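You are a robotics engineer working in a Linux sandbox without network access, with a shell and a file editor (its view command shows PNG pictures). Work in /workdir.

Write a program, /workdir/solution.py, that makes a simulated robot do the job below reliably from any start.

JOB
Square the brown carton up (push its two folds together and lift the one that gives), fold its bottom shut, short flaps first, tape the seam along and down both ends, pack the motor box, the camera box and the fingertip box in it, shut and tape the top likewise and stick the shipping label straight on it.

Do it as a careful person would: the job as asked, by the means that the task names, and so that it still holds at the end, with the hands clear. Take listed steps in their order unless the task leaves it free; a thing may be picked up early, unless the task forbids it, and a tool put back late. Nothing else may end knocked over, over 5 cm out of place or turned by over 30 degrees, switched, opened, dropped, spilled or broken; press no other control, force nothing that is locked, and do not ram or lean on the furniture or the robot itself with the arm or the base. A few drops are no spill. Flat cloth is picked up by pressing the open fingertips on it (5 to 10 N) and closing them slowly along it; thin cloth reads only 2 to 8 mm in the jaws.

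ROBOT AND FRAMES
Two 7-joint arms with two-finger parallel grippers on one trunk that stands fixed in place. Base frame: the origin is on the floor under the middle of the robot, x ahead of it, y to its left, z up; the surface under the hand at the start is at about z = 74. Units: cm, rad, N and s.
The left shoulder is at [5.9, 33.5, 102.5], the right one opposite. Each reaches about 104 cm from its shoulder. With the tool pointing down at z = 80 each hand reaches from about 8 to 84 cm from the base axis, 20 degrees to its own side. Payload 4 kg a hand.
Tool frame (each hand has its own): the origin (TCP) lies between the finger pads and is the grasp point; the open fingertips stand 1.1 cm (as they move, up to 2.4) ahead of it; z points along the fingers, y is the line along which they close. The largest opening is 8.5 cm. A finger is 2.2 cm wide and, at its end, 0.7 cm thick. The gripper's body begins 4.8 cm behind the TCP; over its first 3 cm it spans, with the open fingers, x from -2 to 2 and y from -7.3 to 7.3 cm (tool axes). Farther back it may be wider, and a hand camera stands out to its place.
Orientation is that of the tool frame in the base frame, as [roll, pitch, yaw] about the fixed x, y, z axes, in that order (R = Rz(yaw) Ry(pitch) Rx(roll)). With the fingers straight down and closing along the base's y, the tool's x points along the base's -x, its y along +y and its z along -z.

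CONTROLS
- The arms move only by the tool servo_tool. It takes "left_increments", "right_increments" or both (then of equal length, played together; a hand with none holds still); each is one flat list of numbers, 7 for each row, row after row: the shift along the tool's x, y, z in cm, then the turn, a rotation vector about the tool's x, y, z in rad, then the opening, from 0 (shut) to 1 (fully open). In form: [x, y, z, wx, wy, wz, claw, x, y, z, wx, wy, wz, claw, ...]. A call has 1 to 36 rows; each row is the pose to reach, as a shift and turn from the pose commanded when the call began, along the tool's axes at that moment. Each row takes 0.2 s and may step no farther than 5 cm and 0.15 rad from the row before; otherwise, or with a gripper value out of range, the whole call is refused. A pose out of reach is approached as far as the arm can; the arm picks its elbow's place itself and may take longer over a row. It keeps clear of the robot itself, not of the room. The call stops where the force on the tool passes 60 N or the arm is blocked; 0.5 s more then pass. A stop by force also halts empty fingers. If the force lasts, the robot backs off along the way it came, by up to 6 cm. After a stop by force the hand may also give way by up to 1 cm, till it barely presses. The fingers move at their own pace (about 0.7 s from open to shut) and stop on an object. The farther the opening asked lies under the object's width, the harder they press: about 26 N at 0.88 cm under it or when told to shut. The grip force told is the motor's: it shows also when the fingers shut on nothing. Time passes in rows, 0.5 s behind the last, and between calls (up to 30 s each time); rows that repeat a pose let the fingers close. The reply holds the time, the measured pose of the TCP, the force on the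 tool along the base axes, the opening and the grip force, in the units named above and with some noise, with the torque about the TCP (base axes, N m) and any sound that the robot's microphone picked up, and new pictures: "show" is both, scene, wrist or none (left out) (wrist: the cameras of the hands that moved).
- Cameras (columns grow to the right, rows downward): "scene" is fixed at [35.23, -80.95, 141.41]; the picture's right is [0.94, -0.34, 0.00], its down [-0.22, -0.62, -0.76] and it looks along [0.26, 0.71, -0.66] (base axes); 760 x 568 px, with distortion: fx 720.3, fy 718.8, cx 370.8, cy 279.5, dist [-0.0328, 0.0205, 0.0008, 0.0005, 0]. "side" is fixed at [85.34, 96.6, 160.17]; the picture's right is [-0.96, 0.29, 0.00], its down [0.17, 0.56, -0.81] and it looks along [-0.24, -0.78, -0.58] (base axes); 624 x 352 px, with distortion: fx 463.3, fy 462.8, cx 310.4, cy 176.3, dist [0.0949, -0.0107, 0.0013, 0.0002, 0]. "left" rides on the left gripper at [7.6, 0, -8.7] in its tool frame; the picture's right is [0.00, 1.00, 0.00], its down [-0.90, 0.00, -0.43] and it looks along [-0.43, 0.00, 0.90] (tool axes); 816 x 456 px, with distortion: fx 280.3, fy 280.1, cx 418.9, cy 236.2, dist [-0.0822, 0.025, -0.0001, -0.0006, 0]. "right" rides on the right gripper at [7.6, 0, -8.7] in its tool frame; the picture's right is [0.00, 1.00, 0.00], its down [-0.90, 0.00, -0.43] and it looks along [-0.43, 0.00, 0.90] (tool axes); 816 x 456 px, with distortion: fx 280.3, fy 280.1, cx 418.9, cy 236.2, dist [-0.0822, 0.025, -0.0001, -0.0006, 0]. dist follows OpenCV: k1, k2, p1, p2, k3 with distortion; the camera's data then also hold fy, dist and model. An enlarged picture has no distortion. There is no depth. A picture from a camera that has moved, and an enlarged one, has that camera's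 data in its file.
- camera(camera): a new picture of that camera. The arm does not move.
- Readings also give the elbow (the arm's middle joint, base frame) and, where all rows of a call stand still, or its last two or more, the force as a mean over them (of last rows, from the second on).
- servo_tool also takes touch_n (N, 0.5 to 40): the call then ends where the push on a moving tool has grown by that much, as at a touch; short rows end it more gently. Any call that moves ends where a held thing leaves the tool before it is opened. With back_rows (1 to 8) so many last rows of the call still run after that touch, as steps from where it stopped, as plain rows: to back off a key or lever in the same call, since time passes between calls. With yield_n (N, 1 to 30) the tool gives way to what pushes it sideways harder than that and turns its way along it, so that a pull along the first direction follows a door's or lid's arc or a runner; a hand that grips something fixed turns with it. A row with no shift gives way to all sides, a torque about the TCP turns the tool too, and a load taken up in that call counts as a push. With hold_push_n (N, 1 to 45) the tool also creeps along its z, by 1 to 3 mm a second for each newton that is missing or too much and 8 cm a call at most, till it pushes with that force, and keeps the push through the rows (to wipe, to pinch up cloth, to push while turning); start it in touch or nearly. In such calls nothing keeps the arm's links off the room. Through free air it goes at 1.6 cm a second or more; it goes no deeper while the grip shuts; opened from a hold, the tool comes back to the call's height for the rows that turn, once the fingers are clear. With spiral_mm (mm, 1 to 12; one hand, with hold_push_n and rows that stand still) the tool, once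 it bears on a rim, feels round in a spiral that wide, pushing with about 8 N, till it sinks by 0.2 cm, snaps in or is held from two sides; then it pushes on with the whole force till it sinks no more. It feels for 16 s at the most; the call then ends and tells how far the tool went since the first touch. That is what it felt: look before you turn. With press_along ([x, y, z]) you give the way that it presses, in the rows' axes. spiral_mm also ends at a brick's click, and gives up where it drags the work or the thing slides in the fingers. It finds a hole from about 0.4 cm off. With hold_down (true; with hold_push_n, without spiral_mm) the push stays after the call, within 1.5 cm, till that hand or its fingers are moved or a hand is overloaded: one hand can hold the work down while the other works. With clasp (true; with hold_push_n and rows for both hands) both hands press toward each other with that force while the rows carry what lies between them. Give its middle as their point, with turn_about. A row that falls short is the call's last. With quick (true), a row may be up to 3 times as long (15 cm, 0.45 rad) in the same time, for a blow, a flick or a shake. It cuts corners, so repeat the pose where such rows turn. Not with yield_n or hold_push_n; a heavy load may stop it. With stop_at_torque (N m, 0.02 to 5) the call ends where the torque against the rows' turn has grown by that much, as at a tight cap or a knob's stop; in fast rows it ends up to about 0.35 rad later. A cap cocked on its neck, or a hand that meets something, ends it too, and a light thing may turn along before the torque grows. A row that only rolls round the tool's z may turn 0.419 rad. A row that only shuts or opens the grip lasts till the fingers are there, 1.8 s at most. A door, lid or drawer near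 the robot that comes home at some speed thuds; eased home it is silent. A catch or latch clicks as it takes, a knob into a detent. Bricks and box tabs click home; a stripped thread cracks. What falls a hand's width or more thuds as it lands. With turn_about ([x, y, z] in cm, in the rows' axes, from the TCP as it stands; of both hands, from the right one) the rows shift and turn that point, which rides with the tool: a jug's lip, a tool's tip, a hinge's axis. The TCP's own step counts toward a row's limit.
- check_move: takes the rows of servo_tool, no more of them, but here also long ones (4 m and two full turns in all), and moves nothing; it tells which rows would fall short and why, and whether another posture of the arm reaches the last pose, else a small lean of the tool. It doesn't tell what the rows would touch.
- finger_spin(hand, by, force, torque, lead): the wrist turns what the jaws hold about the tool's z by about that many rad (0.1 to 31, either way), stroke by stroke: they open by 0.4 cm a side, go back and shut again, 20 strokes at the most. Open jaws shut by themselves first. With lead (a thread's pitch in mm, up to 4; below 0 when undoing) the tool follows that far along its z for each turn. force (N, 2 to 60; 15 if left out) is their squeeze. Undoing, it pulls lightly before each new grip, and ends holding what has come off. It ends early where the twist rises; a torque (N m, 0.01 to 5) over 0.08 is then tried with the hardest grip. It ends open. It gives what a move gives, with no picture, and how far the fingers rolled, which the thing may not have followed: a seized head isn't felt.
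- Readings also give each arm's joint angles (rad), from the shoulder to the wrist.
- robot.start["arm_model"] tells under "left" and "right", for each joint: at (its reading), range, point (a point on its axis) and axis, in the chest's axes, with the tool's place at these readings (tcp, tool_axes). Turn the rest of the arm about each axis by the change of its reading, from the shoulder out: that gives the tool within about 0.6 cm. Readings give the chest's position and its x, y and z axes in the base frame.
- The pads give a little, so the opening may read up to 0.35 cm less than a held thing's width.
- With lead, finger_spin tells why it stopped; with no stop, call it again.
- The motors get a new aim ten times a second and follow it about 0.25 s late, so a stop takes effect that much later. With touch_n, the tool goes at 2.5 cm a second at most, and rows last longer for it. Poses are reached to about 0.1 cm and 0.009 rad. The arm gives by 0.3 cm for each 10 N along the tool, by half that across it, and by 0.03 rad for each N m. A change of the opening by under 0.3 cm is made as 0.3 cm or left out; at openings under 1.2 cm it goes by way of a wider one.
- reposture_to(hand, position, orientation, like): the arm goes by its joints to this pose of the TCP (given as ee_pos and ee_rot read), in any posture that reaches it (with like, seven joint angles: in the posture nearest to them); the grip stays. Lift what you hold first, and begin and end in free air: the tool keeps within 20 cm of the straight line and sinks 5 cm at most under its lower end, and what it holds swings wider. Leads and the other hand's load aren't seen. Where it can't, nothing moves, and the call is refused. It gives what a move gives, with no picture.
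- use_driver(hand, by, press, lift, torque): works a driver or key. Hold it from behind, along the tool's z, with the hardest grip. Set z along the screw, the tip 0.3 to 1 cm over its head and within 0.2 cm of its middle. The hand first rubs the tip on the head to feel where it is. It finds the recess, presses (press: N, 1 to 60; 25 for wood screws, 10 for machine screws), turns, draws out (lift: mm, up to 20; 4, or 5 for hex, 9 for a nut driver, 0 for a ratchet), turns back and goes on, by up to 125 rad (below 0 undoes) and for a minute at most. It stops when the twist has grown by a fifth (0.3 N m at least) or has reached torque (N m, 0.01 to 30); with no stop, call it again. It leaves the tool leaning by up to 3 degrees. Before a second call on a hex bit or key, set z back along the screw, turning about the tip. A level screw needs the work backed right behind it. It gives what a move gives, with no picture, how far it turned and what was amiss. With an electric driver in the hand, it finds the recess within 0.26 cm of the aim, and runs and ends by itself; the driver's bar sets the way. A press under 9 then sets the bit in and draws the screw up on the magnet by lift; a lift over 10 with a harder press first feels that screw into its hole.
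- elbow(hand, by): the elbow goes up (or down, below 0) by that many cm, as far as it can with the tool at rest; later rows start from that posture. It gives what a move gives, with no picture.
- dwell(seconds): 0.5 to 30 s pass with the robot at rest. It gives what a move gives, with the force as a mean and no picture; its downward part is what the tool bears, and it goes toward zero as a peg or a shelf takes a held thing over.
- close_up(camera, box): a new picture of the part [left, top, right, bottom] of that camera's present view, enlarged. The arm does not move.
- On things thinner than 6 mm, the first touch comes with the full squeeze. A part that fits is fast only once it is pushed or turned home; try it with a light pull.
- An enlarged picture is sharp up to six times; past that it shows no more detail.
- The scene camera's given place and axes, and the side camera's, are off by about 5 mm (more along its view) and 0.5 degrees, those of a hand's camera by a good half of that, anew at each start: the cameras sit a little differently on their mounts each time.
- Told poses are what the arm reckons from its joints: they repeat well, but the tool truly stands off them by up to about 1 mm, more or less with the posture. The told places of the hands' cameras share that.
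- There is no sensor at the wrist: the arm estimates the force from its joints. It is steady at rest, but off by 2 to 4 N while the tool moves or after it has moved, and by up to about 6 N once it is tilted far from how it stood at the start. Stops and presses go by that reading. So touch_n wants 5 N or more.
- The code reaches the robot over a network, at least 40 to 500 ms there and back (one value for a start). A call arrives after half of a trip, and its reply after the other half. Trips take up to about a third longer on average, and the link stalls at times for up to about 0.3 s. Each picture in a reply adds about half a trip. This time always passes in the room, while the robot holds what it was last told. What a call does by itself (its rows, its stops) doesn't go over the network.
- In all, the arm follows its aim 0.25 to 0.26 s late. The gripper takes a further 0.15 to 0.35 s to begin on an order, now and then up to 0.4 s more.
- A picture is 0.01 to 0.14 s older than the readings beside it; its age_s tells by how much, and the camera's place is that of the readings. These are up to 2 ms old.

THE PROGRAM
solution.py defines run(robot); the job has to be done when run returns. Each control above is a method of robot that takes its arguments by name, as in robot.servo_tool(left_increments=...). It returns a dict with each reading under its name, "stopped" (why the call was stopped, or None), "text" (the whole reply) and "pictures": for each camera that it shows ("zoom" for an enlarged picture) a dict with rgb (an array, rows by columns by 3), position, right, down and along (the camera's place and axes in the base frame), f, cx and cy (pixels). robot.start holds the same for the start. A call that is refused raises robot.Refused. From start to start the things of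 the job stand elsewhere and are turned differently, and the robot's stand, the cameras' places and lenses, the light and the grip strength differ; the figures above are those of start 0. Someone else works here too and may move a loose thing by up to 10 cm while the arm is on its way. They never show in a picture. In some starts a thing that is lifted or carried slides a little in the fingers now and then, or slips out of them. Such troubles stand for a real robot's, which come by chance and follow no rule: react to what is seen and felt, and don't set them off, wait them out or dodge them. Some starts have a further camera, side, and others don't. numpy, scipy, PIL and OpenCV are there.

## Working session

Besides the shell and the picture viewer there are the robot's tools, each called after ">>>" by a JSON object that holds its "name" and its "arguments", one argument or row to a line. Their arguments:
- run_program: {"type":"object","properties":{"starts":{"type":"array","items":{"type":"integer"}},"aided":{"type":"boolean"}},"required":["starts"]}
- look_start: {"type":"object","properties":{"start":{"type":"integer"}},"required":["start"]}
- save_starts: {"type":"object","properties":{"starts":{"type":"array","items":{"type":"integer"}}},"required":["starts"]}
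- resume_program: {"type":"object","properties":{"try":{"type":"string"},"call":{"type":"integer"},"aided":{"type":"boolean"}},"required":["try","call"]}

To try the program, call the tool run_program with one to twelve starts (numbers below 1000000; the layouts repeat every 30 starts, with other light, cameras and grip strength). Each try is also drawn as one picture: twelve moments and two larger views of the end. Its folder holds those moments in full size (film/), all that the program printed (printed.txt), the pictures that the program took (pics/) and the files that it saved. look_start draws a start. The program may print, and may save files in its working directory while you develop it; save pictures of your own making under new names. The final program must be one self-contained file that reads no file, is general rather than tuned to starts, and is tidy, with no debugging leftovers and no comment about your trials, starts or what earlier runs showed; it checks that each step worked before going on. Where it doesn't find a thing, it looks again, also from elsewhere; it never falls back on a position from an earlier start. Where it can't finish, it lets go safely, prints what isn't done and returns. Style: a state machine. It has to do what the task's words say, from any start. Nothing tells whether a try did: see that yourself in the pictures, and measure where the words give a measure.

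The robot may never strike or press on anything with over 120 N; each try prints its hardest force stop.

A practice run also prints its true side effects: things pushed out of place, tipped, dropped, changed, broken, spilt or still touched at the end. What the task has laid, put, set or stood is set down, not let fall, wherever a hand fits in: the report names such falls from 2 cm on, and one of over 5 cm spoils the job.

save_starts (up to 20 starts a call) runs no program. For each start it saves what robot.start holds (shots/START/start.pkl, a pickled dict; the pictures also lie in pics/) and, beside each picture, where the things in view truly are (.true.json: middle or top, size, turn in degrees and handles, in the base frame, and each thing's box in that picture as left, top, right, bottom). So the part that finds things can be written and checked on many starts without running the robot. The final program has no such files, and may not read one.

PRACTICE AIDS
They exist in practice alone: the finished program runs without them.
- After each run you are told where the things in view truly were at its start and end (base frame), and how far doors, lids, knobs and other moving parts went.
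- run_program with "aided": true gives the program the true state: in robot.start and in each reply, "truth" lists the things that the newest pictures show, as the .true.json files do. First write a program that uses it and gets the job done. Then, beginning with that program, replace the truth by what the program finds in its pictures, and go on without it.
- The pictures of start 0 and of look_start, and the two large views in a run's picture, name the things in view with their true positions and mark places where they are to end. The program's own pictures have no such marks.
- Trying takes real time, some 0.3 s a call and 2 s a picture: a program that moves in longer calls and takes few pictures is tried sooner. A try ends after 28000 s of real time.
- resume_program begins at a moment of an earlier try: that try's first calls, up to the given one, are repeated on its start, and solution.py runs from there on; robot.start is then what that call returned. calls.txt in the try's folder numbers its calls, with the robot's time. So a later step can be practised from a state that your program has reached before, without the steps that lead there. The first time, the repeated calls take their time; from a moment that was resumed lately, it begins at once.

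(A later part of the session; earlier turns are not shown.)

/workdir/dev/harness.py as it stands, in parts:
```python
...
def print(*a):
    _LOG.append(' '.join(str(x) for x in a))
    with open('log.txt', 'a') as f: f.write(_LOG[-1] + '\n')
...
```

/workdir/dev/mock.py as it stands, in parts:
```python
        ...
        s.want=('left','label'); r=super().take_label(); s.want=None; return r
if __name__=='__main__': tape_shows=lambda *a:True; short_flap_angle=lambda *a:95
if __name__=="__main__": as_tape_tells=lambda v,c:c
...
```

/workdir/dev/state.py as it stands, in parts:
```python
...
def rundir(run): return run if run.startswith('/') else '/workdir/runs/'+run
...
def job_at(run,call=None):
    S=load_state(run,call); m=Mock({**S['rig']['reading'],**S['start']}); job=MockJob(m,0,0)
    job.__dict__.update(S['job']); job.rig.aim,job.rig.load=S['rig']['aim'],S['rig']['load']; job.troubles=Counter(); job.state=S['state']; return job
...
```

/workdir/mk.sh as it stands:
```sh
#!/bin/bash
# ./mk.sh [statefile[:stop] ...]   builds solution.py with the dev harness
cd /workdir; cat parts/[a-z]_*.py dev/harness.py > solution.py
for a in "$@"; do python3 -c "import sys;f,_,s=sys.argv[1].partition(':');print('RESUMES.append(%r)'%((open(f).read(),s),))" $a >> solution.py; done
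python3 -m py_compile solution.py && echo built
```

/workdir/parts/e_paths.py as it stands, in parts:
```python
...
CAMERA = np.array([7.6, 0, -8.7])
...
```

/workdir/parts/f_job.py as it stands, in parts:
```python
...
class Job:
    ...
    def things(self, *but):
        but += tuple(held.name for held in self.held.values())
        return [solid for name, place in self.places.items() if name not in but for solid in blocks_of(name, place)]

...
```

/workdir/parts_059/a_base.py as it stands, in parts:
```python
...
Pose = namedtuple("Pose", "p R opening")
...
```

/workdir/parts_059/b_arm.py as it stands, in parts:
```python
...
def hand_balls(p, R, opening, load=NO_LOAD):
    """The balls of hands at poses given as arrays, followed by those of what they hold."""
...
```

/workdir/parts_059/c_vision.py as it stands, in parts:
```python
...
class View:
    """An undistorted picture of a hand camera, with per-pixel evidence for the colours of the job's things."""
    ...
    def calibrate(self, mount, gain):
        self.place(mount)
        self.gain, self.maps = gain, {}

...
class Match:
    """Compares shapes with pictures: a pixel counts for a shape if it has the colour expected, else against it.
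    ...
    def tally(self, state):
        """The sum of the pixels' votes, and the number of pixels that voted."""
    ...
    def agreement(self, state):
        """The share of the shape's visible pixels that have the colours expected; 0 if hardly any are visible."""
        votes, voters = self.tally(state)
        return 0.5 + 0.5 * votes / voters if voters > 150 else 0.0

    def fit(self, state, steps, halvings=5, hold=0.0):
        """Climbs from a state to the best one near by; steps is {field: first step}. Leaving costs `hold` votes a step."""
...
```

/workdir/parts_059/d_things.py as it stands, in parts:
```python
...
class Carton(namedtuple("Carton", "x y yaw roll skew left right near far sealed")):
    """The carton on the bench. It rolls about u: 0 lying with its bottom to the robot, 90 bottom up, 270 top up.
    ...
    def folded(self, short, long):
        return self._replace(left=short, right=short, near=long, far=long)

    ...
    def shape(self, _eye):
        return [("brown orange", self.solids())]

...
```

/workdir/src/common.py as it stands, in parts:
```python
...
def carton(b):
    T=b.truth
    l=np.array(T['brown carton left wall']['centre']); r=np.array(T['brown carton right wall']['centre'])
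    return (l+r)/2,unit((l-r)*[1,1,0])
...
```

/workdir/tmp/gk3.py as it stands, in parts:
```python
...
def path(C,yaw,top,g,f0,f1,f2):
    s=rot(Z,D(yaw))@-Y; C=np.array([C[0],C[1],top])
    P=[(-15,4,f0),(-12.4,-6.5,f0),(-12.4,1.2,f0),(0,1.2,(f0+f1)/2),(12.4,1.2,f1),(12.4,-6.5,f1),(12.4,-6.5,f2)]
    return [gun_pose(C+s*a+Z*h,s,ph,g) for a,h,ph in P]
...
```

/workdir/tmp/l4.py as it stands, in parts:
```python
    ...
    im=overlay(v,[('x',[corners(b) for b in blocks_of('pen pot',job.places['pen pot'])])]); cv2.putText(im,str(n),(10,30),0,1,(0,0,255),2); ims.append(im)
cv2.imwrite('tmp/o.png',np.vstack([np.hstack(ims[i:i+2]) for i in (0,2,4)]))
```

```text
truly, at the start (base frame, cm): brown carton middle [52.0, -25.6, 74.2], turned -82.0 degrees; motor box middle [44.7, -4.2, 76.0], turned 102.0 degrees; brown carton inside top [47.6, -26.2, 83.4], turned -82.0 degrees; camera box middle [32.6, 12.3, 75.7], turned 59.0 degrees; fingertip box middle [41.0, 12.9, 75.5], turned 88.0 degrees; shipping label middle [65.1, -3.9, 81.5], turned -91.0 degrees; label feeder middle [67.7, -3.9, 77.7], turned -91.0 degrees; masking tape middle [58.5, 22.0, 75.2], turned -90.0 degrees; brown carton left bottom flap middle [42.5, -25.0, 74.9], turned to 0.0 degrees (shut 90.0, open 0.0); brown carton front bottom flap middle [42.4, -27.0, 74.2], turned to 0.0 degrees (shut 90.0, open 0.0); brown carton back bottom flap middle [45.0, -45.0, 75.2], turned to 0.0 degrees (shut 90.0, open 0.0); brown carton right bottom flap middle [45.6, -46.8, 74.5], turned to -0.0 degrees (shut 90.0, open 0.0); brown carton left wall middle [51.7, -23.7, 74.9], turned to 2.0 degrees (shut 90.0, open 0.0); brown carton back wall middle [54.6, -43.6, 75.2], turned to 178.0 degrees (shut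 90.0, open 0.0); brown carton right wall middle [54.8, -45.5, 74.5], turned to 2.0 degrees (shut 90.0, open 0.0); brown carton left top flap middle [60.9, -22.4, 74.9], turned to 0.0 degrees (shut 90.0, open 0.0)
truly, at the end (base frame, cm): brown carton middle [57.8, -23.6, 79.2], turned -76.0 degrees; motor box middle [52.0, -21.4, 76.7], turned -166.0 degrees; brown carton inside top [48.8, -25.8, 74.8], turned -76.0 degrees; camera box middle [43.9, -23.5, 76.5], turned 14.0 degrees; fingertip box middle [47.6, -29.3, 76.2], turned 13.0 degrees; shipping label middle [52.2, -25.1, 84.5], turned -167.0 degrees; brown carton right top flap middle [50.3, -32.5, 83.9], turned to 90.0 degrees (shut 90.0, open 0.0); brown carton back top flap middle [44.4, -27.5, 84.3], turned to 90.1 degrees (shut 90.0, open 0.0); brown carton right wall middle [51.6, -37.0, 79.2], turned to 88.0 degrees (shut 90.0, open 0.0); brown carton front top flap middle [53.3, -24.7, 84.3], turned to 90.2 degrees (shut 90.0, open 0.0); brown carton back wall middle [40.0, -28.7, 79.2], turned to 92.0 degrees (shut 90.0, open 0.0); brown carton left top flap middle [47.4, -19.7, 83.9], turned to 90.0 degrees (shut 90.0, open 0.0); red tape gun middle [50.9, -64.8, 76.9], turned 9.0 degrees; brown carton back bottom flap middle [44.4, -27.5, 74.2], turned to 90.0 degrees (shut 90.0, open 0.0); brown carton front bottom flap middle [53.3, -24.7, 74.2], turned to 90.0 degrees (shut 90.0, open 0.0)
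truly, parts that move: brown carton left bottom flap turns from 90 (shut) to 0 (open) degrees: 0 at the start, 0 to 158.2 on the way, 89.7 at the end; brown carton front bottom flap turns from 90 (shut) to 0 (open) degrees: 0 at the start, 0 to 90.3 on the way, 90 at the end; brown carton back bottom flap turns from 90 (shut) to 0 (open) degrees: 0 at the start, 0 to 90.4 on the way, 90 at the end; brown carton right bottom flap turns from 90 (shut) to 0 (open) degrees: -0 at the start, -0 to 162 on the way, 89.7 at the end; brown carton left wall turns from 90 (shut) to 0 (open) degrees: 2 at the start, 2 to 135 on the way, 88 at the end; brown carton back wall turns from 90 (shut) to 0 (open) degrees: 178 at the start, 45 to 178 on the way, 92 at the end; brown carton right wall turns from 90 (shut) to 0 (open) degrees: 2 at the start, 2 to 135 on the way, 88 at the end; brown carton left top flap turns from 90 (shut) to 0 (open) degrees: 0 at the start, 0 to 112.4 on the way, 90 at the end
The carton is packed, taped and labelled.

start 225: the program ran to its end; ended at 1007 s after 473 calls; force stops 0; side effects: none; picture: runs/059_start225/film.png
truly, at the start (base frame, cm): brown carton middle [42.5, -15.9, 74.2], turned -90.0 degrees; motor box middle [43.5, 4.9, 76.0], turned -115.0 degrees; brown carton inside top [38.0, -15.9, 83.4], turned -90.0 degrees; camera box middle [30.6, 16.2, 75.7], turned 2.0 degrees; fingertip box middle [41.1, 18.8, 75.5], turned 78.0 degrees; shipping label middle [54.0, 8.0, 81.5], turned -90.0 degrees; brown carton back top flap middle [52.2, -34.1, 75.2], turned to 0.0 degrees (shut 90.0, open 0.0); brown carton back wall middle [42.5, -34.1, 75.2], turned to 178.0 degrees (shut 90.0, open 0.0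); brown carton front top flap middle [52.2, -15.9, 74.2], turned to 0.0 degrees (shut 90.0, open 0.0); label feeder middle [56.6, 8.0, 77.7], turned -90.0 degrees; brown carton left top flap middle [51.8, -14.0, 74.9], turned to 0.0 degrees (shut 90.0, open 0.0); leaflet middle [80.4, -25.0, 87.3], turned -90.0 degrees; masking tape middle [53.5, 27.0, 75.2], turned -90.0 degrees; brown carton left wall middle [42.5, -14.0, 74.9], turned to 2.0 degrees (shut 90.0, open 0.0); brown carton back bottom flap middle [32.8, -34.1, 75.2], turned to 0.0 degrees (shut 90.0, open 0.0); brown carton left bottom flap middle [33.2, -14.0, 74.9], turned to 0.0 degrees (shut 90.0, open 0.0)
truly, at the end (base frame, cm): brown carton middle [57.8, -17.7, 79.2], turned -76.0 degrees; motor box middle [52.1, -15.9, 76.7], turned -167.0 degrees; brown carton inside top [48.8, -19.9, 74.8], turned -76.0 degrees; camera box middle [44.7, -17.5, 76.5], turned 13.0 degrees; fingertip box middle [47.9, -23.6, 76.2], turned 14.0 degrees; shipping label middle [52.3, -19.2, 84.5], turned -165.0 degrees; brown carton right top flap middle [50.3, -26.6, 83.9], turned to 90.0 degrees (shut 90.0, open 0.0); brown carton back top flap middle [44.4, -21.7, 84.3], turned to 90.2 degrees (shut 90.0, open 0.0); brown carton right wall middle [51.6, -31.1, 79.2], turned to 87.9 degrees (shut 90.0, open 0.0); red tape gun middle [46.3, -59.6, 76.9], turned 10.0 degrees; brown carton back wall middle [40.0, -22.8, 79.2], turned to 92.1 degrees (shut 90.0, open 0.0); brown carton front top flap middle [53.3, -18.8, 84.3], turned to 90.2 degrees (shut 90.0, open 0.0); masking tape middle [53.5, 27.0, 75.2], turned -90.0 degrees; brown carton left top flap middle [47.4, -13.8, 83.9], turned to 90.0 degrees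 (shut 90.0, open 0.0)
truly, parts that move: brown carton back top flap turns from 90 (shut) to 0 (open) degrees: 0 at the start, -0.2 to 90.3 on the way, 90.2 at the end; brown carton back wall turns from 90 (shut) to 0 (open) degrees: 178 at the start, 45 to 178 on the way, 92.1 at the end; brown carton front top flap turns from 90 (shut) to 0 (open) degrees: 0 at the start, -0.1 to 90.3 on the way, 90.2 at the end; brown carton left top flap turns from 90 (shut) to 0 (open) degrees: 0 at the start, 0 to 112.6 on the way, 90 at the end; brown carton left wall turns from 90 (shut) to 0 (open) degrees: 2 at the start, 2 to 135 on the way, 87.9 at the end; brown carton back bottom flap turns from 90 (shut) to 0 (open) degrees: 0 at the start, -1.5 to 90.3 on the way, 90 at the end; brown carton left bottom flap turns from 90 (shut) to 0 (open) degrees: 0 at the start, 0 to 157.7 on the way, 89.7 at the end; brown carton front bottom flap turns from 90 (shut) to 0 (open) degrees: 0 at the start, -1.5 to 90.3 on the way, 90 at the end
The carton is packed, taped and labelled.

start 226: the program ran to its end; ended at 1231 s after 498 calls; force stops 0; side effects: none; picture: runs/059_start226/film.png
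truly, at the start (base frame, cm): brown carton middle [35.4, -11.0, 74.2], turned -85.0 degrees; motor box middle [30.2, 6.5, 76.0], turned -48.0 degrees; brown carton inside top [31.0, -11.4, 83.4], turned -85.0 degrees; camera box middle [40.0, 26.5, 75.7], turned 129.0 degrees; fingertip box middle [42.8, 12.6, 75.5], turned 118.0 degrees; shipping label middle [53.6, 13.8, 81.5], turned -83.0 degrees; label feeder middle [56.2, 14.1, 77.7], turned -83.0 degrees; masking tape middle [53.5, 32.0, 75.2], turned -90.0 degrees; brown carton back top flap middle [46.7, -28.3, 75.2], turned to 0.0 degrees (shut 90.0, open 0.0); brown carton right top flap middle [46.4, -30.2, 74.5], turned to -0.0 degrees (shut 90.0, open 0.0); brown carton front top flap middle [45.1, -10.1, 74.2], turned to 0.0 degrees (shut 90.0, open 0.0); brown carton left top flap middle [44.5, -8.3, 74.9], turned to 0.0 degrees (shut 90.0, open 0.0); brown carton back wall middle [37.0, -29.1, 75.2], turned to 178.0 degrees (shut 90.0, open 0.0); brown carton right wall middle [37.2, -31.0, 74.5], turned to 2.0 degrees (shut 90.0, open 0.0); brown carton left wall middle [35.3, -9.1, 74.9], turned to 2.0 degrees (shut 90.0, open 0.0); leaflet middle [79.4, -20.6, 87.3], turned -90.0 degrees
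truly, at the end (base frame, cm): brown carton middle [57.7, -15.7, 79.2], turned -75.0 degrees; motor box middle [51.7, -14.0, 76.7], turned 16.0 degrees; brown carton inside top [48.7, -18.0, 74.8], turned -75.0 degrees; camera box middle [44.1, -15.9, 76.5], turned -165.0 degrees; fingertip box middle [47.8, -21.9, 76.2], turned 15.0 degrees; shipping label middle [52.2, -17.3, 84.5], turned -166.0 degrees; brown carton right top flap middle [50.3, -24.7, 83.9], turned to 89.9 degrees (shut 90.0, open 0.0); red tape gun middle [46.1, -54.8, 76.9], turned 9.0 degrees; brown carton right wall middle [51.6, -29.2, 79.2], turned to 88.0 degrees (shut 90.0, open 0.0); brown carton back top flap middle [44.4, -19.8, 84.3], turned to 90.1 degrees (shut 90.0, open 0.0); masking tape middle [53.5, 32.0, 75.2], turned -90.0 degrees; brown carton back wall middle [39.9, -21.0, 79.2], turned to 92.0 degrees (shut 90.0, open 0.0); brown carton front top flap middle [53.2, -16.8, 84.3], turned to 90.1 degrees (shut 90.0, open 0.0); pen pot middle [47.5, -72.0, 78.9], turned -90.0 degrees; brown carton left top flap middle [47.3, -11.9, 83.9], turned to 89.9 degrees (shut 90.0, open 0.0)
truly, parts that move: brown carton back top flap turns from 90 (shut) to 0 (open) degrees: 0 at the start, -0.4 to 90.3 on the way, 90.1 at the end; brown carton right top flap turns from 90 (shut) to 0 (open) degrees: -0 at the start, -0 to 114.3 on the way, 89.9 at the end; brown carton front top flap turns from 90 (shut) to 0 (open) degrees: 0 at the start, 0 to 90.3 on the way, 90.1 at the end; brown carton left top flap turns from 90 (shut) to 0 (open) degrees: 0 at the start, 0 to 112.3 on the way, 89.9 at the end; brown carton back wall turns from 90 (shut) to 0 (open) degrees: 178 at the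 start, 45 to 178 on the way, 92 at the end; brown carton right wall turns from 90 (shut) to 0 (open) degrees: 2 at the start, 2 to 135 on the way, 88 at the end; brown carton left wall turns from 90 (shut) to 0 (open) degrees: 2 at the start, 2 to 135 on the way, 88 at the end; brown carton back bottom flap turns from 90 (shut) to 0 (open) degrees: 0 at the start, -0.8 to 90.4 on the way, 90 at the end
pack: the fingertip box is not in the jaws
The carton is packed, taped and labelled.
```

```bash
cd /workdir; ls runs/059_start218 runs/059_start218/film; tail -48 runs/059_start218/calls.txt | cut -c1-200; ls runs/059_start218/pics/*.png | tail -22 | xargs -n1 basename | tr '\n' ' '; echo; tail -30 runs/059_start223/calls.txt | cut -c1-160;  ls runs/059_start223/pics/*.png | tail -8 | xargs -n1 basename | tr '\n' ' '
```

```text
runs/059_start218:
calls.txt
film
film.png
pics
printed.txt
solution.py

runs/059_start218/film:
00_0s.png
01_49s.png
02_92s.png
03_141s.png
04_209s.png
05_274s.png
06_391s.png
07_487s.png
08_709s.png
09_973s.png
10_1080s.png
11_1238s.png
496 1127.3 s reposture_to
497 1128.7 s servo_tool
498 1128.8 s camera
499 1130.1 s servo_tool
500 1131.7 s servo_tool
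501 1133.5 s servo_tool
502 1135.6 s servo_tool
503 1137.6 s servo_tool
504 1141.0 s servo_tool
505 1143.8 s servo_tool
506 1145.3 s servo_tool
507 1149.9 s reposture_to
508 1150.0 s camera
509 1153.8 s reposture_to
510 1153.9 s camera
511 1156.9 s reposture_to
512 1159.6 s reposture_to
513 1159.7 s camera
514 1161.5 s reposture_to
515 1161.6 s camera
516 1166.3 s reposture_to
517 1166.4 s camera
518 1173.9 s reposture_to
519 1174.0 s camera
520 1181.0 s reposture_to
521 1181.1 s camera
522 1182.8 s servo_tool
523 1185.8 s reposture_to
524 1185.9 s camera
525 1195.1 s servo_tool
526 1197.2 s reposture_to
527 1197.3 s camera
528 1199.5 s reposture_to
529 1199.7 s camera
530 1203.9 s reposture_to
531 1204.0 s camera
532 1211.4 s reposture_to
533 1211.5 s camera
534 1214.6 s reposture_to
535 1217.3 s reposture_to
536 1217.5 s camera
537 1224.8 s reposture_to
538 1225.0 s camera
539 1229.6 s reposture_to
540 1229.7 s camera
541 1231.4 s servo_tool
542 1235.8 s reposture_to
543 1238.4 s reposture_to
486_right.png 529_right.png 534_right.png 541_left.png 542_right.png 544_left.png 549_left.png 560_left.png 562_left.png 565_left.png 567_right.png 569_left.png 571_right.png 573_left.png 576_left.png 579_left.png 582_left.png 584_left.png 586_right.png 589_left.png 591_right.png 593_left.png 
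502 1125.4 s reposture_to
503 1129.3 s reposture_to
504 1129.4 s camera
505 1132.5 s reposture_to
506 1132.6 s camera
507 1138.1 s reposture_to
508 1138.2 s camera
509 1143.9 s reposture_to
510 1144.0 s camera
511 1149.9 s reposture_to
512 1150.0 s camera
513 1155.1 s reposture_to
514 1155.2 s camera
515 1164.8 s servo_tool
516 1167.2 s reposture_to
517 1169.4 s reposture_to
518 1169.5 s camera
519 1173.0 s reposture_to
520 1173.1 s camera
521 1176.1 s reposture_to
522 1176.2 s camera
523 1181.9 s reposture_to
524 1182.0 s camera
525 1186.9 s reposture_to
526 1187.0 s camera
527 1192.1 s reposture_to
528 1192.2 s camera
529 1200.9 s servo_tool
530 1204.6 s reposture_to
531 1207.0 s reposture_to
568_right.png 570_left.png 575_right.png 577_right.png 579_right.png 581_left.png 583_right.png 585_left.png 
```

```bash
cd /workdir; cat > tmp/mont.py <<'E'
import sys,cv2,numpy as np,glob,os
def mont(files,cols=3,w=544,out='tmp/o.png',crop=None):
    ims=[]
    for f in files:
        im=cv2.imread(f)
        if crop: im=im[crop[1]:crop[3],crop[0]:crop[2]]
        im=cv2.resize(im,(w,int(im.shape[0]*w/im.shape[1]))); cv2.putText(im,os.path.basename(f)[:-4],(5,20),0,.6,(0,0,255),2); ims.append(im)
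    h=max(i.shape[0] for i in ims); ims=[np.pad(i,((0,h-i.shape[0]),(0,0),(0,0))) for i in ims]
    ims+=[ims[0]*0]*(-len(ims)%cols); cv2.imwrite(out,np.vstack([np.hstack(ims[i:i+cols]) for i in range(0,len(ims),cols)]))
if __name__=='__main__': mont(sys.argv[1:])
E
ls runs/059_start223/pics/*.png | tail -26 | xargs -n1 basename | tr '\n' ' '; sed -n 478,502p runs/059_start223/calls.txt | tr '\n' ';'; P=runs/059_start218/pics; Q=runs/059_start223/pics; python tmp/mont.py $P/549_left.png $P/560_left.png $P/562_left.png $(ls $Q/*_left.png | tail -13 | head -6)
```

```text
464_right.png 503_right.png 509_right.png 516_left.png 517_right.png 519_left.png 525_left.png 534_left.png 536_left.png 538_left.png 540_right.png 542_left.png 545_right.png 555_left.png 560_right.png 562_right.png 564_right.png 566_left.png 568_right.png 570_left.png 575_right.png 577_right.png 579_right.png 581_left.png 583_right.png 585_left.png 478 1055.7 s servo_tool;479 1058.1 s servo_tool;480 1060.1 s servo_tool;481 1067.6 s reposture_to;482 1067.7 s camera;483 1071.8 s reposture_to;484 1071.9 s camera;485 1076.0 s reposture_to;486 1076.1 s camera;487 1081.9 s reposture_to;488 1082.0 s camera;489 1086.7 s reposture_to;490 1086.8 s camera;491 1092.0 s reposture_to;492 1096.6 s reposture_to;493 1096.7 s camera;494 1100.0 s reposture_to;495 1102.0 s reposture_to;496 1103.9 s reposture_to;497 1107.7 s reposture_to;498 1111.0 s reposture_to;499 1111.1 s camera;500 1120.2 s servo_tool;501 1121.4 s servo_tool;502 1125.4 s reposture_to;
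```

View /workdir/tmp/o.png

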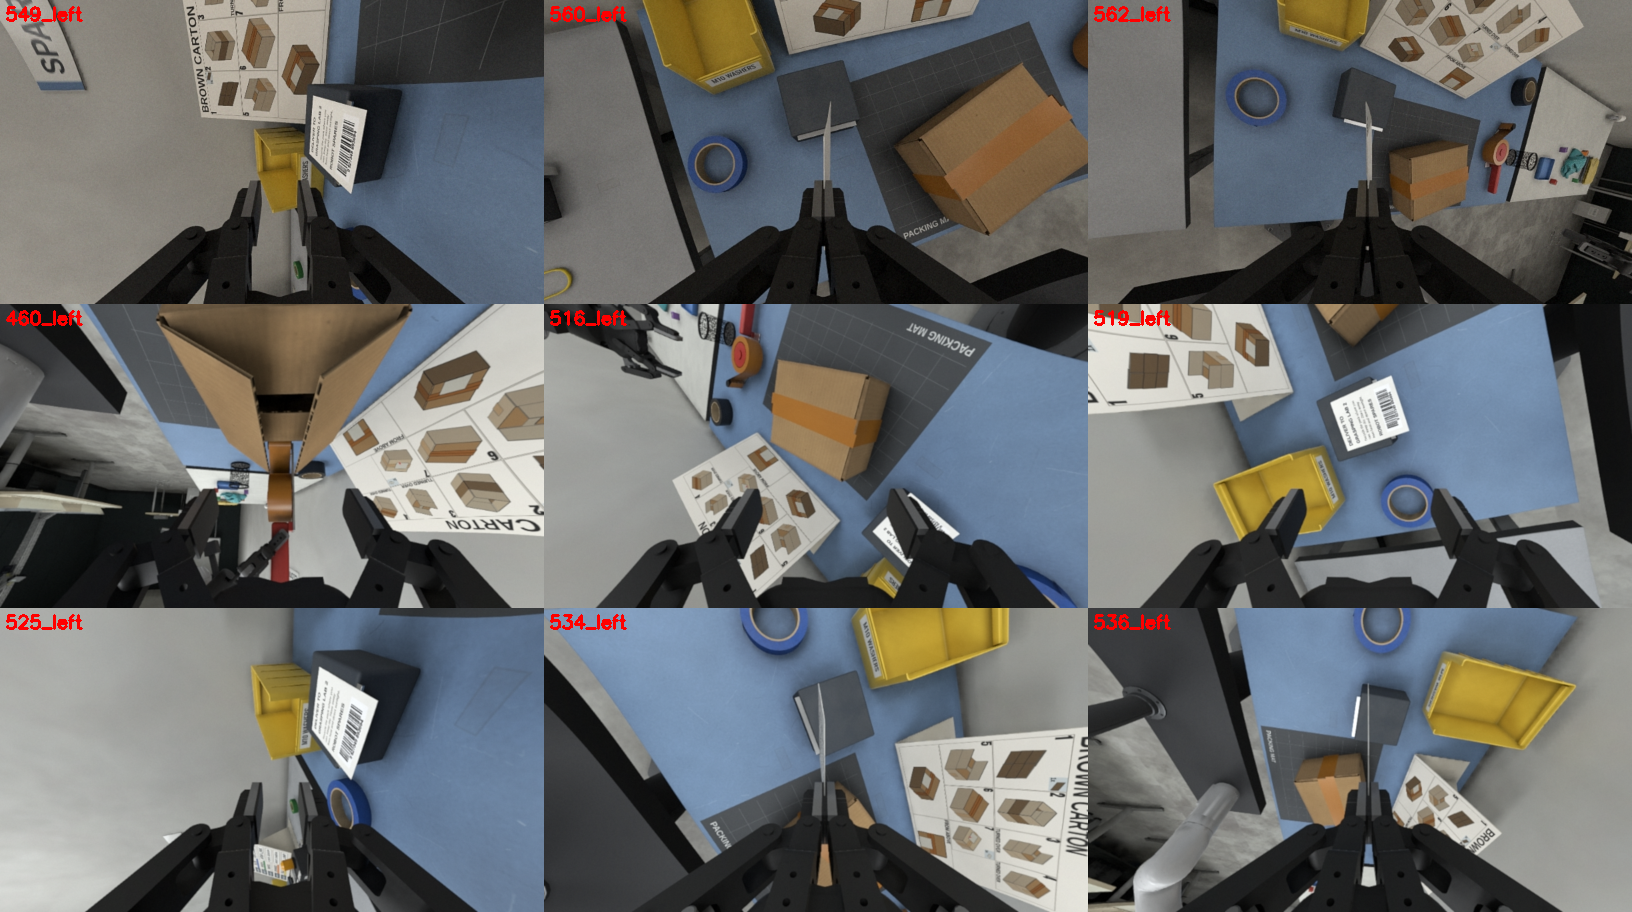

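```bash
cd /workdir; grep -h -E "take_label:1[0-9]|lay_label:(7|9|10|11) " runs/056_*/log.txt runs/047_*/log.txt | grep -oE "l\[[^]]*\] F\[[^]]*\] w[0-9.]+" | grep -oE "w[0-9.]+" | sort | uniq -c | tr '\n' ' '; P=runs/059_start222/pics; ls $P/*.png | tail -30 | xargs -n1 basename | tr '\n' ' '; python tmp/mont.py $(ls $P/*.png | tail -26 | head -12); ./mk.sh
```

```text
     36 w0.03      72 w0.04      18 w0.05       1 w0.07       3 w2.52       1 w2.55       3 w2.56       5 w2.60       2 w8.47       6 w8.52       2 w8.53 341_right.png 348_left.png 349_right.png 353_left.png 354_right.png 362_left.png 363_right.png 369_left.png 370_right.png 384_left.png 385_right.png 391_left.png 392_right.png 401_left.png 402_right.png 404_right.png 410_right.png 414_right.png 420_left.png 424_right.png 437_right.png 439_left.png 443_left.png 447_right.png 475_right.png 477_left.png 480_right.png 482_left.png 485_right.png 490_right.png built
```

View /workdir/tmp/o.png

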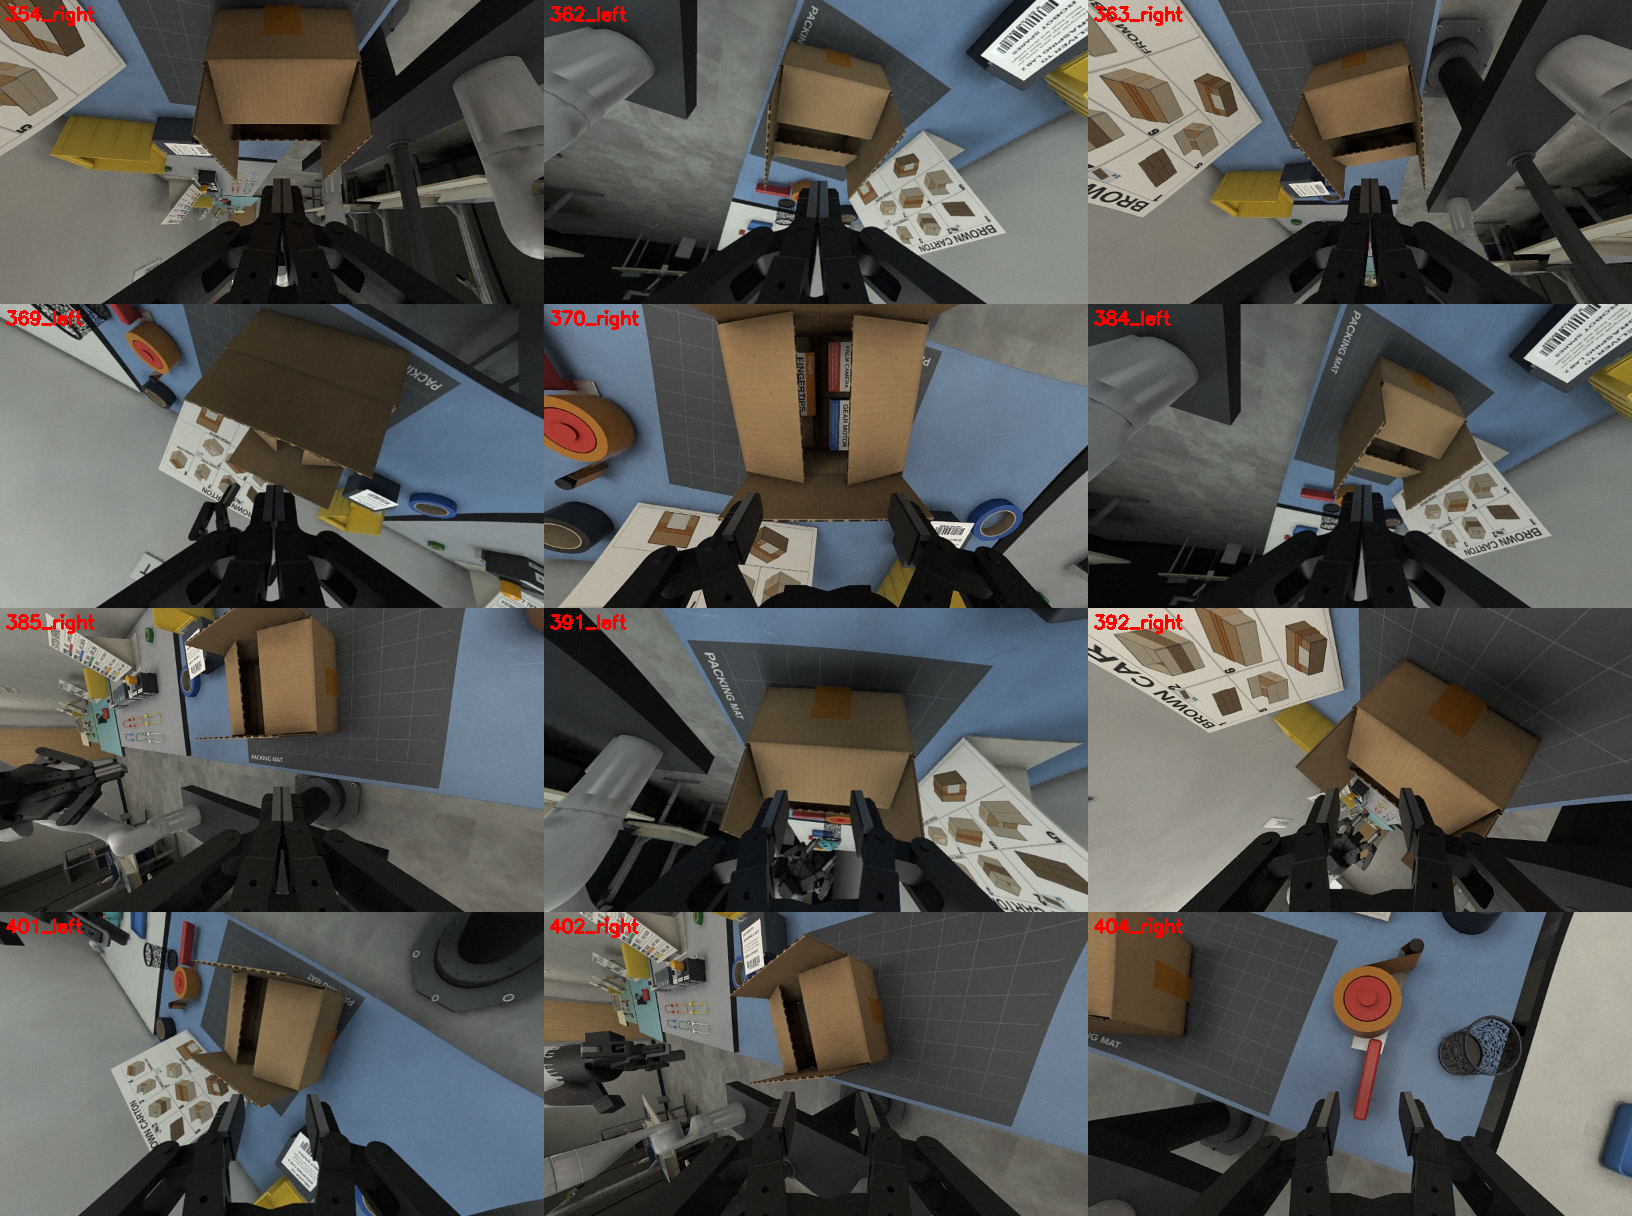

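>>> {"name": "run_program", "arguments": {
  "starts": [222,218,223],
  "aided": true
}}

```text
start 222: the program ran to its end; ended at 1000 s after 437 calls; force stops 0; side effects: none; picture: runs/060_start222/film.png
truly, at the start (base frame, cm): brown carton middle [51.0, -23.7, 74.2], turned -83.0 degrees; motor box middle [40.4, -1.1, 76.0], turned 7.0 degrees; brown carton inside top [46.6, -24.3, 83.4], turned -83.0 degrees; camera box middle [47.6, 9.0, 75.7], turned 12.0 degrees; fingertip box middle [54.3, -0.4, 75.5], turned 90.0 degrees; shipping label middle [67.0, 5.7, 81.5], turned -83.0 degrees; brown carton left wall middle [50.7, -21.8, 74.9], turned to 2.0 degrees (shut 90.0, open 0.0); brown carton back wall middle [53.3, -41.7, 75.2], turned to 178.0 degrees (shut 90.0, open 0.0); brown carton left bottom flap middle [41.5, -23.0, 74.9], turned to 0.0 degrees (shut 90.0, open 0.0); brown carton front bottom flap middle [41.4, -24.9, 74.2], turned to 0.0 degrees (shut 90.0, open 0.0); brown carton back bottom flap middle [43.7, -43.0, 75.2], turned to 0.0 degrees (shut 90.0, open 0.0); brown carton right wall middle [53.5, -43.7, 74.5], turned to 2.0 degrees (shut 90.0, open 0.0); brown carton left top flap middle [60.0, -20.6, 74.9], turned to 0.0 degrees (shut 90.0, open 0.0); brown carton front top flap middle [60.6, -22.5, 74.2], turned to 0.0 degrees (shut 90.0, open 0.0); brown carton right bottom flap middle [44.3, -44.8, 74.5], turned to -0.0 degrees (shut 90.0, open 0.0); brown carton back top flap middle [62.9, -40.5, 75.2], turned to 0.0 degrees (shut 90.0, open 0.0)
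truly, at the end (base frame, cm): brown carton middle [55.6, -22.2, 79.2], turned -79.0 degrees; motor box middle [50.0, -20.2, 76.7], turned 11.0 degrees; brown carton inside top [46.5, -23.9, 74.8], turned -79.0 degrees; camera box middle [41.9, -22.0, 76.5], turned 11.0 degrees; fingertip box middle [45.2, -27.9, 76.2], turned 11.0 degrees; shipping label middle [50.2, -23.6, 84.5], turned -169.0 degrees; brown carton right top flap middle [47.6, -30.7, 83.9], turned to 90.0 degrees (shut 90.0, open 0.0); brown carton back top flap middle [42.0, -25.4, 84.3], turned to 90.2 degrees (shut 90.0, open 0.0); brown carton right wall middle [48.6, -35.2, 79.2], turned to 87.9 degrees (shut 90.0, open 0.0); brown carton front top flap middle [51.1, -23.0, 84.3], turned to 90.2 degrees (shut 90.0, open 0.0); brown carton back wall middle [37.5, -26.3, 79.2], turned to 92.1 degrees (shut 90.0, open 0.0); brown carton left top flap middle [45.5, -17.7, 83.9], turned to 90.0 degrees (shut 90.0, open 0.0); red tape gun middle [55.9, -64.6, 76.9], turned 9.0 degrees; brown carton back bottom flap middle [42.0, -25.4, 74.2], turned to 90.0 degrees (shut 90.0, open 0.0)
truly, parts that move: brown carton left wall turns from 90 (shut) to 0 (open) degrees: 2 at the start, 2 to 135 on the way, 87.9 at the end; brown carton back wall turns from 90 (shut) to 0 (open) degrees: 178 at the start, 45 to 178 on the way, 92.1 at the end; brown carton left bottom flap turns from 90 (shut) to 0 (open) degrees: 0 at the start, 0 to 162 on the way, 89.7 at the end; brown carton front bottom flap turns from 90 (shut) to 0 (open) degrees: 0 at the start, -0.1 to 90.4 on the way, 90 at the end; brown carton back bottom flap turns from 90 (shut) to 0 (open) degrees: 0 at the start, 0 to 90.4 on the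 way, 90 at the end; brown carton right wall turns from 90 (shut) to 0 (open) degrees: 2 at the start, 2 to 135 on the way, 87.9 at the end; brown carton left top flap turns from 90 (shut) to 0 (open) degrees: 0 at the start, 0 to 112.9 on the way, 90 at the end; brown carton front top flap turns from 90 (shut) to 0 (open) degrees: 0 at the start, -0.1 to 90.3 on the way, 90.2 at the end
The carton is packed, taped and labelled.

start 218: the program ran to its end; ended at 1141 s after 510 calls; force stops 0; side effects: none; picture: runs/060_start218/film.png
truly, at the start (base frame, cm): brown carton middle [60.7, -20.5, 74.2], turned -94.0 degrees; motor box middle [42.6, -2.2, 76.0], turned -47.0 degrees; brown carton inside top [56.2, -20.2, 83.4], turned -94.0 degrees; camera box middle [44.3, 13.9, 75.7], turned -29.0 degrees; fingertip box middle [52.8, -1.9, 75.5], turned -92.0 degrees; shipping label middle [64.1, -0.6, 81.5], turned -95.0 degrees; masking tape middle [63.5, 22.0, 75.2], turned -90.0 degrees; label feeder middle [66.7, -0.9, 77.7], turned -95.0 degrees; brown carton back bottom flap middle [49.6, -37.9, 75.2], turned to 0.0 degrees (shut 90.0, open 0.0); brown carton right bottom flap middle [49.9, -39.9, 74.5], turned to -0.0 degrees (shut 90.0, open 0.0); brown carton front bottom flap middle [51.0, -19.8, 74.2], turned to 0.0 degrees (shut 90.0, open 0.0); brown carton left bottom flap middle [51.6, -17.9, 74.9], turned to 0.0 degrees (shut 90.0, open 0.0); brown carton back wall middle [59.3, -38.7, 75.2], turned to 178.0 degrees (shut 90.0, open 0.0); brown carton right wall middle [59.1, -40.6, 74.5], turned to 2.0 degrees (shut 90.0, open 0.0); brown carton left wall middle [60.8, -18.6, 74.9], turned to 2.0 degrees (shut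 90.0, open 0.0); brown carton back top flap middle [68.9, -39.4, 75.2], turned to 0.0 degrees (shut 90.0, open 0.0)
truly, at the end (base frame, cm): brown carton middle [57.6, -23.3, 79.2], turned -74.0 degrees; motor box middle [51.7, -21.6, 76.7], turned 16.0 degrees; brown carton inside top [48.6, -25.8, 74.8], turned -74.0 degrees; camera box middle [43.7, -24.0, 76.5], turned 16.0 degrees; fingertip box middle [47.6, -29.7, 76.2], turned -165.0 degrees; shipping label middle [52.2, -25.1, 84.5], turned -164.0 degrees; brown carton right top flap middle [50.3, -32.5, 83.9], turned to 89.9 degrees (shut 90.0, open 0.0); brown carton back top flap middle [44.3, -27.7, 84.3], turned to 90.1 degrees (shut 90.0, open 0.0); brown carton right wall middle [51.7, -36.9, 79.2], turned to 87.9 degrees (shut 90.0, open 0.0); brown carton front top flap middle [53.1, -24.6, 84.3], turned to 90.1 degrees (shut 90.0, open 0.0); brown carton back wall middle [39.9, -28.9, 79.2], turned to 92.1 degrees (shut 90.0, open 0.0); brown carton left top flap middle [47.1, -19.8, 83.9], turned to 89.9 degrees (shut 90.0, open 0.0); brown carton right bottom flap middle [50.3, -32.5, 74.5], turned to 89.7 degrees (shut 90.0, open 0.0); brown carton back bottom flap middle [44.3, -27.7, 74.2], turned to 90.0 degrees (shut 90.0, open 0.0); red tape gun middle [55.9, -64.7, 76.9], turned 9.0 degrees; brown carton front bottom flap middle [53.1, -24.6, 74.2], turned to 90.0 degrees (shut 90.0, open 0.0)
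truly, parts that move: brown carton back bottom flap turns from 90 (shut) to 0 (open) degrees: 0 at the start, 0 to 90.4 on the way, 90 at the end; brown carton right bottom flap turns from 90 (shut) to 0 (open) degrees: -0 at the start, -0 to 160.6 on the way, 89.7 at the end; brown carton front bottom flap turns from 90 (shut) to 0 (open) degrees: 0 at the start, 0 to 90.4 on the way, 90 at the end; brown carton left bottom flap turns from 90 (shut) to 0 (open) degrees: 0 at the start, 0 to 160.2 on the way, 89.7 at the end; brown carton back wall turns from 90 (shut) to 0 (open) degrees: 178 at the start, 45 to 178 on the way, 92.1 at the end; brown carton right wall turns from 90 (shut) to 0 (open) degrees: 2 at the start, 2 to 135 on the way, 87.9 at the end; brown carton left wall turns from 90 (shut) to 0 (open) degrees: 2 at the start, 2 to 135 on the way, 87.9 at the end; brown carton back top flap turns from 90 (shut) to 0 (open) degrees: 0 at the start, -0.1 to 90.3 on the way, 90.1 at the end
pack: the camera box is not in the jaws
stow: stopped (right hand): the held thing left the tool; the commanded pose is now the measured one
The camera box has slipped from the jaws.
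The carton is packed, taped and labelled.

start 223: the program ran to its end; ended at 1119 s after 505 calls; force stops 0; side effects: none; picture: runs/060_start223/film.png
truly, at the start (base frame, cm): brown carton middle [42.5, -15.9, 74.2], turned -90.0 degrees; motor box middle [30.8, 0.1, 76.0], turned 112.0 degrees; brown carton inside top [38.0, -15.9, 83.4], turned -90.0 degrees; camera box middle [29.5, 16.9, 75.7], turned 8.0 degrees; fingertip box middle [42.0, 16.0, 75.5], turned -117.0 degrees; shipping label middle [54.0, 8.0, 81.5], turned -90.0 degrees; label feeder middle [56.6, 8.0, 77.7], turned -90.0 degrees; brown carton back top flap middle [52.2, -34.1, 75.2], turned to 0.0 degrees (shut 90.0, open 0.0); brown carton back wall middle [42.5, -34.1, 75.2], turned to 178.0 degrees (shut 90.0, open 0.0); brown carton right top flap middle [51.8, -36.0, 74.5], turned to -0.0 degrees (shut 90.0, open 0.0); brown carton right wall middle [42.5, -36.0, 74.5], turned to 2.0 degrees (shut 90.0, open 0.0); masking tape middle [53.5, 27.0, 75.2], turned -90.0 degrees; brown carton left top flap middle [51.8, -14.0, 74.9], turned to 0.0 degrees (shut 90.0, open 0.0); brown carton left wall middle [42.5, -14.0, 74.9], turned to 2.0 degrees (shut 90.0, open 0.0); brown carton front top flap middle [52.2, -15.9, 74.2], turned to 0.0 degrees (shut 90.0, open 0.0); brown carton back bottom flap middle [32.8, -34.1, 75.2], turned to 0.0 degrees (shut 90.0, open 0.0)
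truly, at the end (base frame, cm): brown carton middle [58.0, -17.6, 79.2], turned -76.0 degrees; motor box middle [52.2, -15.7, 76.7], turned -166.0 degrees; brown carton inside top [49.0, -19.9, 74.8], turned -76.0 degrees; camera box middle [44.0, -18.0, 76.5], turned 14.0 degrees; fingertip box middle [47.9, -23.8, 76.2], turned -166.0 degrees; shipping label middle [52.4, -19.3, 84.5], turned -166.0 degrees; brown carton right top flap middle [50.5, -26.6, 83.9], turned to 90.0 degrees (shut 90.0, open 0.0); brown carton back top flap middle [44.6, -21.7, 84.3], turned to 90.2 degrees (shut 90.0, open 0.0); brown carton right wall middle [51.8, -31.1, 79.2], turned to 87.9 degrees (shut 90.0, open 0.0); red tape gun middle [45.9, -59.9, 76.9], turned 9.0 degrees; brown carton back wall middle [40.1, -22.8, 79.2], turned to 92.1 degrees (shut 90.0, open 0.0); brown carton front top flap middle [53.5, -18.7, 84.3], turned to 90.2 degrees (shut 90.0, open 0.0); masking tape middle [53.5, 27.0, 75.2], turned -90.0 degrees; brown carton left top flap middle [47.6, -13.8, 83.9], turned to 90.0 degrees (shut 90.0, open 0.0)
truly, parts that move: brown carton back top flap turns from 90 (shut) to 0 (open) degrees: 0 at the start, 0 to 90.3 on the way, 90.2 at the end; brown carton back wall turns from 90 (shut) to 0 (open) degrees: 178 at the start, 45 to 178 on the way, 92.1 at the end; brown carton right top flap turns from 90 (shut) to 0 (open) degrees: -0 at the start, -0 to 112.4 on the way, 90 at the end; brown carton right wall turns from 90 (shut) to 0 (open) degrees: 2 at the start, 2 to 135 on the way, 87.9 at the end; brown carton left top flap turns from 90 (shut) to 0 (open) degrees: 0 at the start, 0 to 113.6 on the way, 90 at the end; brown carton left wall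 turns from 90 (shut) to 0 (open) degrees: 2 at the start, 2 to 135 on the way, 87.9 at the end; brown carton front top flap turns from 90 (shut) to 0 (open) degrees: 0 at the start, 0 to 90.3 on the way, 90.2 at the end; brown carton back bottom flap turns from 90 (shut) to 0 (open) degrees: 0 at the start, -0.4 to 90.3 on the way, 90 at the end
The gun has slipped from the jaws.
stow: stopped (right hand): the held thing left the tool; the commanded pose is now the measured one
The camera box has slipped from the jaws.
The carton is packed, taped and labelled.
```

```bash
cd /workdir; cat >> dev/state.py <<'E'
def bare(run,names,job,opening=0.0):
    """views of a run without saved balls: only the camera's own hand is masked"""
    out=[]
    for n in names:
        f=glob.glob(rundir(run)+'/pics/%03d_*.png'%n)[0]; hand='left' if 'left' in os.path.basename(f) else 'right'; p=pic(f)
        cam=np.stack([p[k] for k in ('right','down','along')],1); R=cam@np.array([[0,1,0],[-.9,0,-.43],[-.43,0,.9]]); U,_,Vt=np.linalg.svd(R); R=U@Vt
        tcp=np.array(p['position'])-R@CAMERA
        v=View(p,hand_balls(tcp[None],R[None],np.array([opening]))[0]); v.calibrate(job.mounts[hand],job.gains[hand]); v.tcp=Pose(tcp,R,opening); out.append(v)
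    return out
E
cat > tmp/l6.py <<'E'
exec(open('/workdir/dev/state.py').read())
job=job_at('060_start222',330); c=job.carton.folded(63,0); print(c)
for N,op in (((362,363),0),((369,),0),((370,),1),((384,385),0),((401,402),.6)):
    V=bare('059_start222',N,job,op); m=Match(V,Carton.shape,job.things())
    for g in (c,c.folded(88,50),c._replace(near=50,far=0),c._replace(near=0,far=50)):
        f=m.fit(g,{"x":3,"y":3,"yaw":8,'near':15,'far':15},6)
        print(N,np.round(f[:9],1),'%.3f %d'%(m.agreement(f),m.tally(f)[0]))
E
python tmp/l6.py; sed -n 322,350p runs/059_start222/calls.txt | tr '\n' ';'
```

```text
Carton(x=np.float64(46.671875), y=np.float64(-24.03125), yaw=np.float64(10.9375), roll=np.int64(-90), skew=np.float64(92.25), left=63, right=63, near=0, far=0, sealed=True)
(362, 363) [ 46.3 -23.9  12.9 -90.   92.2  63.   63.    0.    4.7] 0.950 59744
(362, 363) [ 45.5 -24.   13.6 -90.   92.2  88.   88.   95.   -0.2] 0.949 58402
(362, 363) [ 45.6 -24.   13.1 -90.   92.2  63.   63.   95.    0.5] 0.950 58401
(362, 363) [ 46.1 -24.   12.9 -90.   92.2  63.   63.    1.4   3.4] 0.951 59911
(369,) [ 46.6 -24.3  14.2 -90.   92.2  63.   63.   -3.    2.1] 0.989 62111
(369,) [ 46.6 -24.3  14.2 -90.   92.2  88.   88.   -3.    1.5] 0.989 62114
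(369,) [ 46.6 -24.3  14.2 -90.   92.2  63.   63.   -3.    2.1] 0.989 62115
(369,) [ 46.6 -24.3  14.2 -90.   92.2  63.   63.   -3.    1.5] 0.989 62110
(370,) [  45.1  -24.    14.4  -90.    92.2   63.    63.  -120.    -2.8] 0.899 73914
(370,) [ 45.9 -24.   12.9 -90.   92.2  88.   88.   95.   95. ] 0.885 60129
(370,) [ 43.7 -24.3  13.9 -90.   92.2  63.   63.   95.  -13.8] 0.895 73538
(370,) [ 52.9 -22.1  15.4 -90.   92.2  63.   63.  -76.6 110. ] 0.907 73187
(384, 385) [ 52.7 -23.5   2.8 -90.   92.2  63.   63.    1.4   2.1] 0.960 59666
(384, 385) [ 53.  -23.5   2.2 -90.   92.2  88.   88.   95.   87.5] 0.964 49375
(384, 385) [ 52.7 -23.5   2.7 -90.   92.2  63.   63.   95.    1.9] 0.965 59369
(384, 385) [ 53.  -23.6   2.1 -90.   92.2  63.   63.    0.2  87.5] 0.957 51027
(401, 402) [ 48.2 -18.   17.4 -90.   92.2  63.   63.    1.6   3.8] 0.949 59131
(401, 402) [ 47.6 -18.2  16.8 -90.   92.2  88.   88.  110.   -0.6] 0.949 58298
(401, 402) [ 47.7 -18.2  16.4 -90.   92.2  63.   63.   95.   -0.5] 0.950 58310
(401, 402) [ 49.5 -17.8  24.4 -90.   92.2  63.   63.   -0.7  95. ] 0.924 47338
322 737.2 s reposture_to;323 749.5 s reposture_to;324 750.9 s servo_tool;325 751.0 s camera;326 751.2 s camera;327 753.3 s servo_tool;328 754.9 s servo_tool;329 757.3 s servo_tool;330 760.7 s servo_tool;331 763.5 s servo_tool;332 771.5 s reposture_to;333 772.9 s servo_tool;334 776.1 s servo_tool;335 778.8 s dwell;336 781.2 s servo_tool;337 787.5 s reposture_to;338 790.6 s reposture_to;339 790.7 s camera;340 790.8 s camera;341 800.0 s reposture_to;342 805.2 s reposture_to;343 808.1 s reposture_to;344 810.1 s servo_tool;345 810.2 s camera;346 810.4 s camera;347 812.1 s servo_tool;348 814.1 s servo_tool;349 817.7 s servo_tool;350 819.7 s servo_tool;
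```

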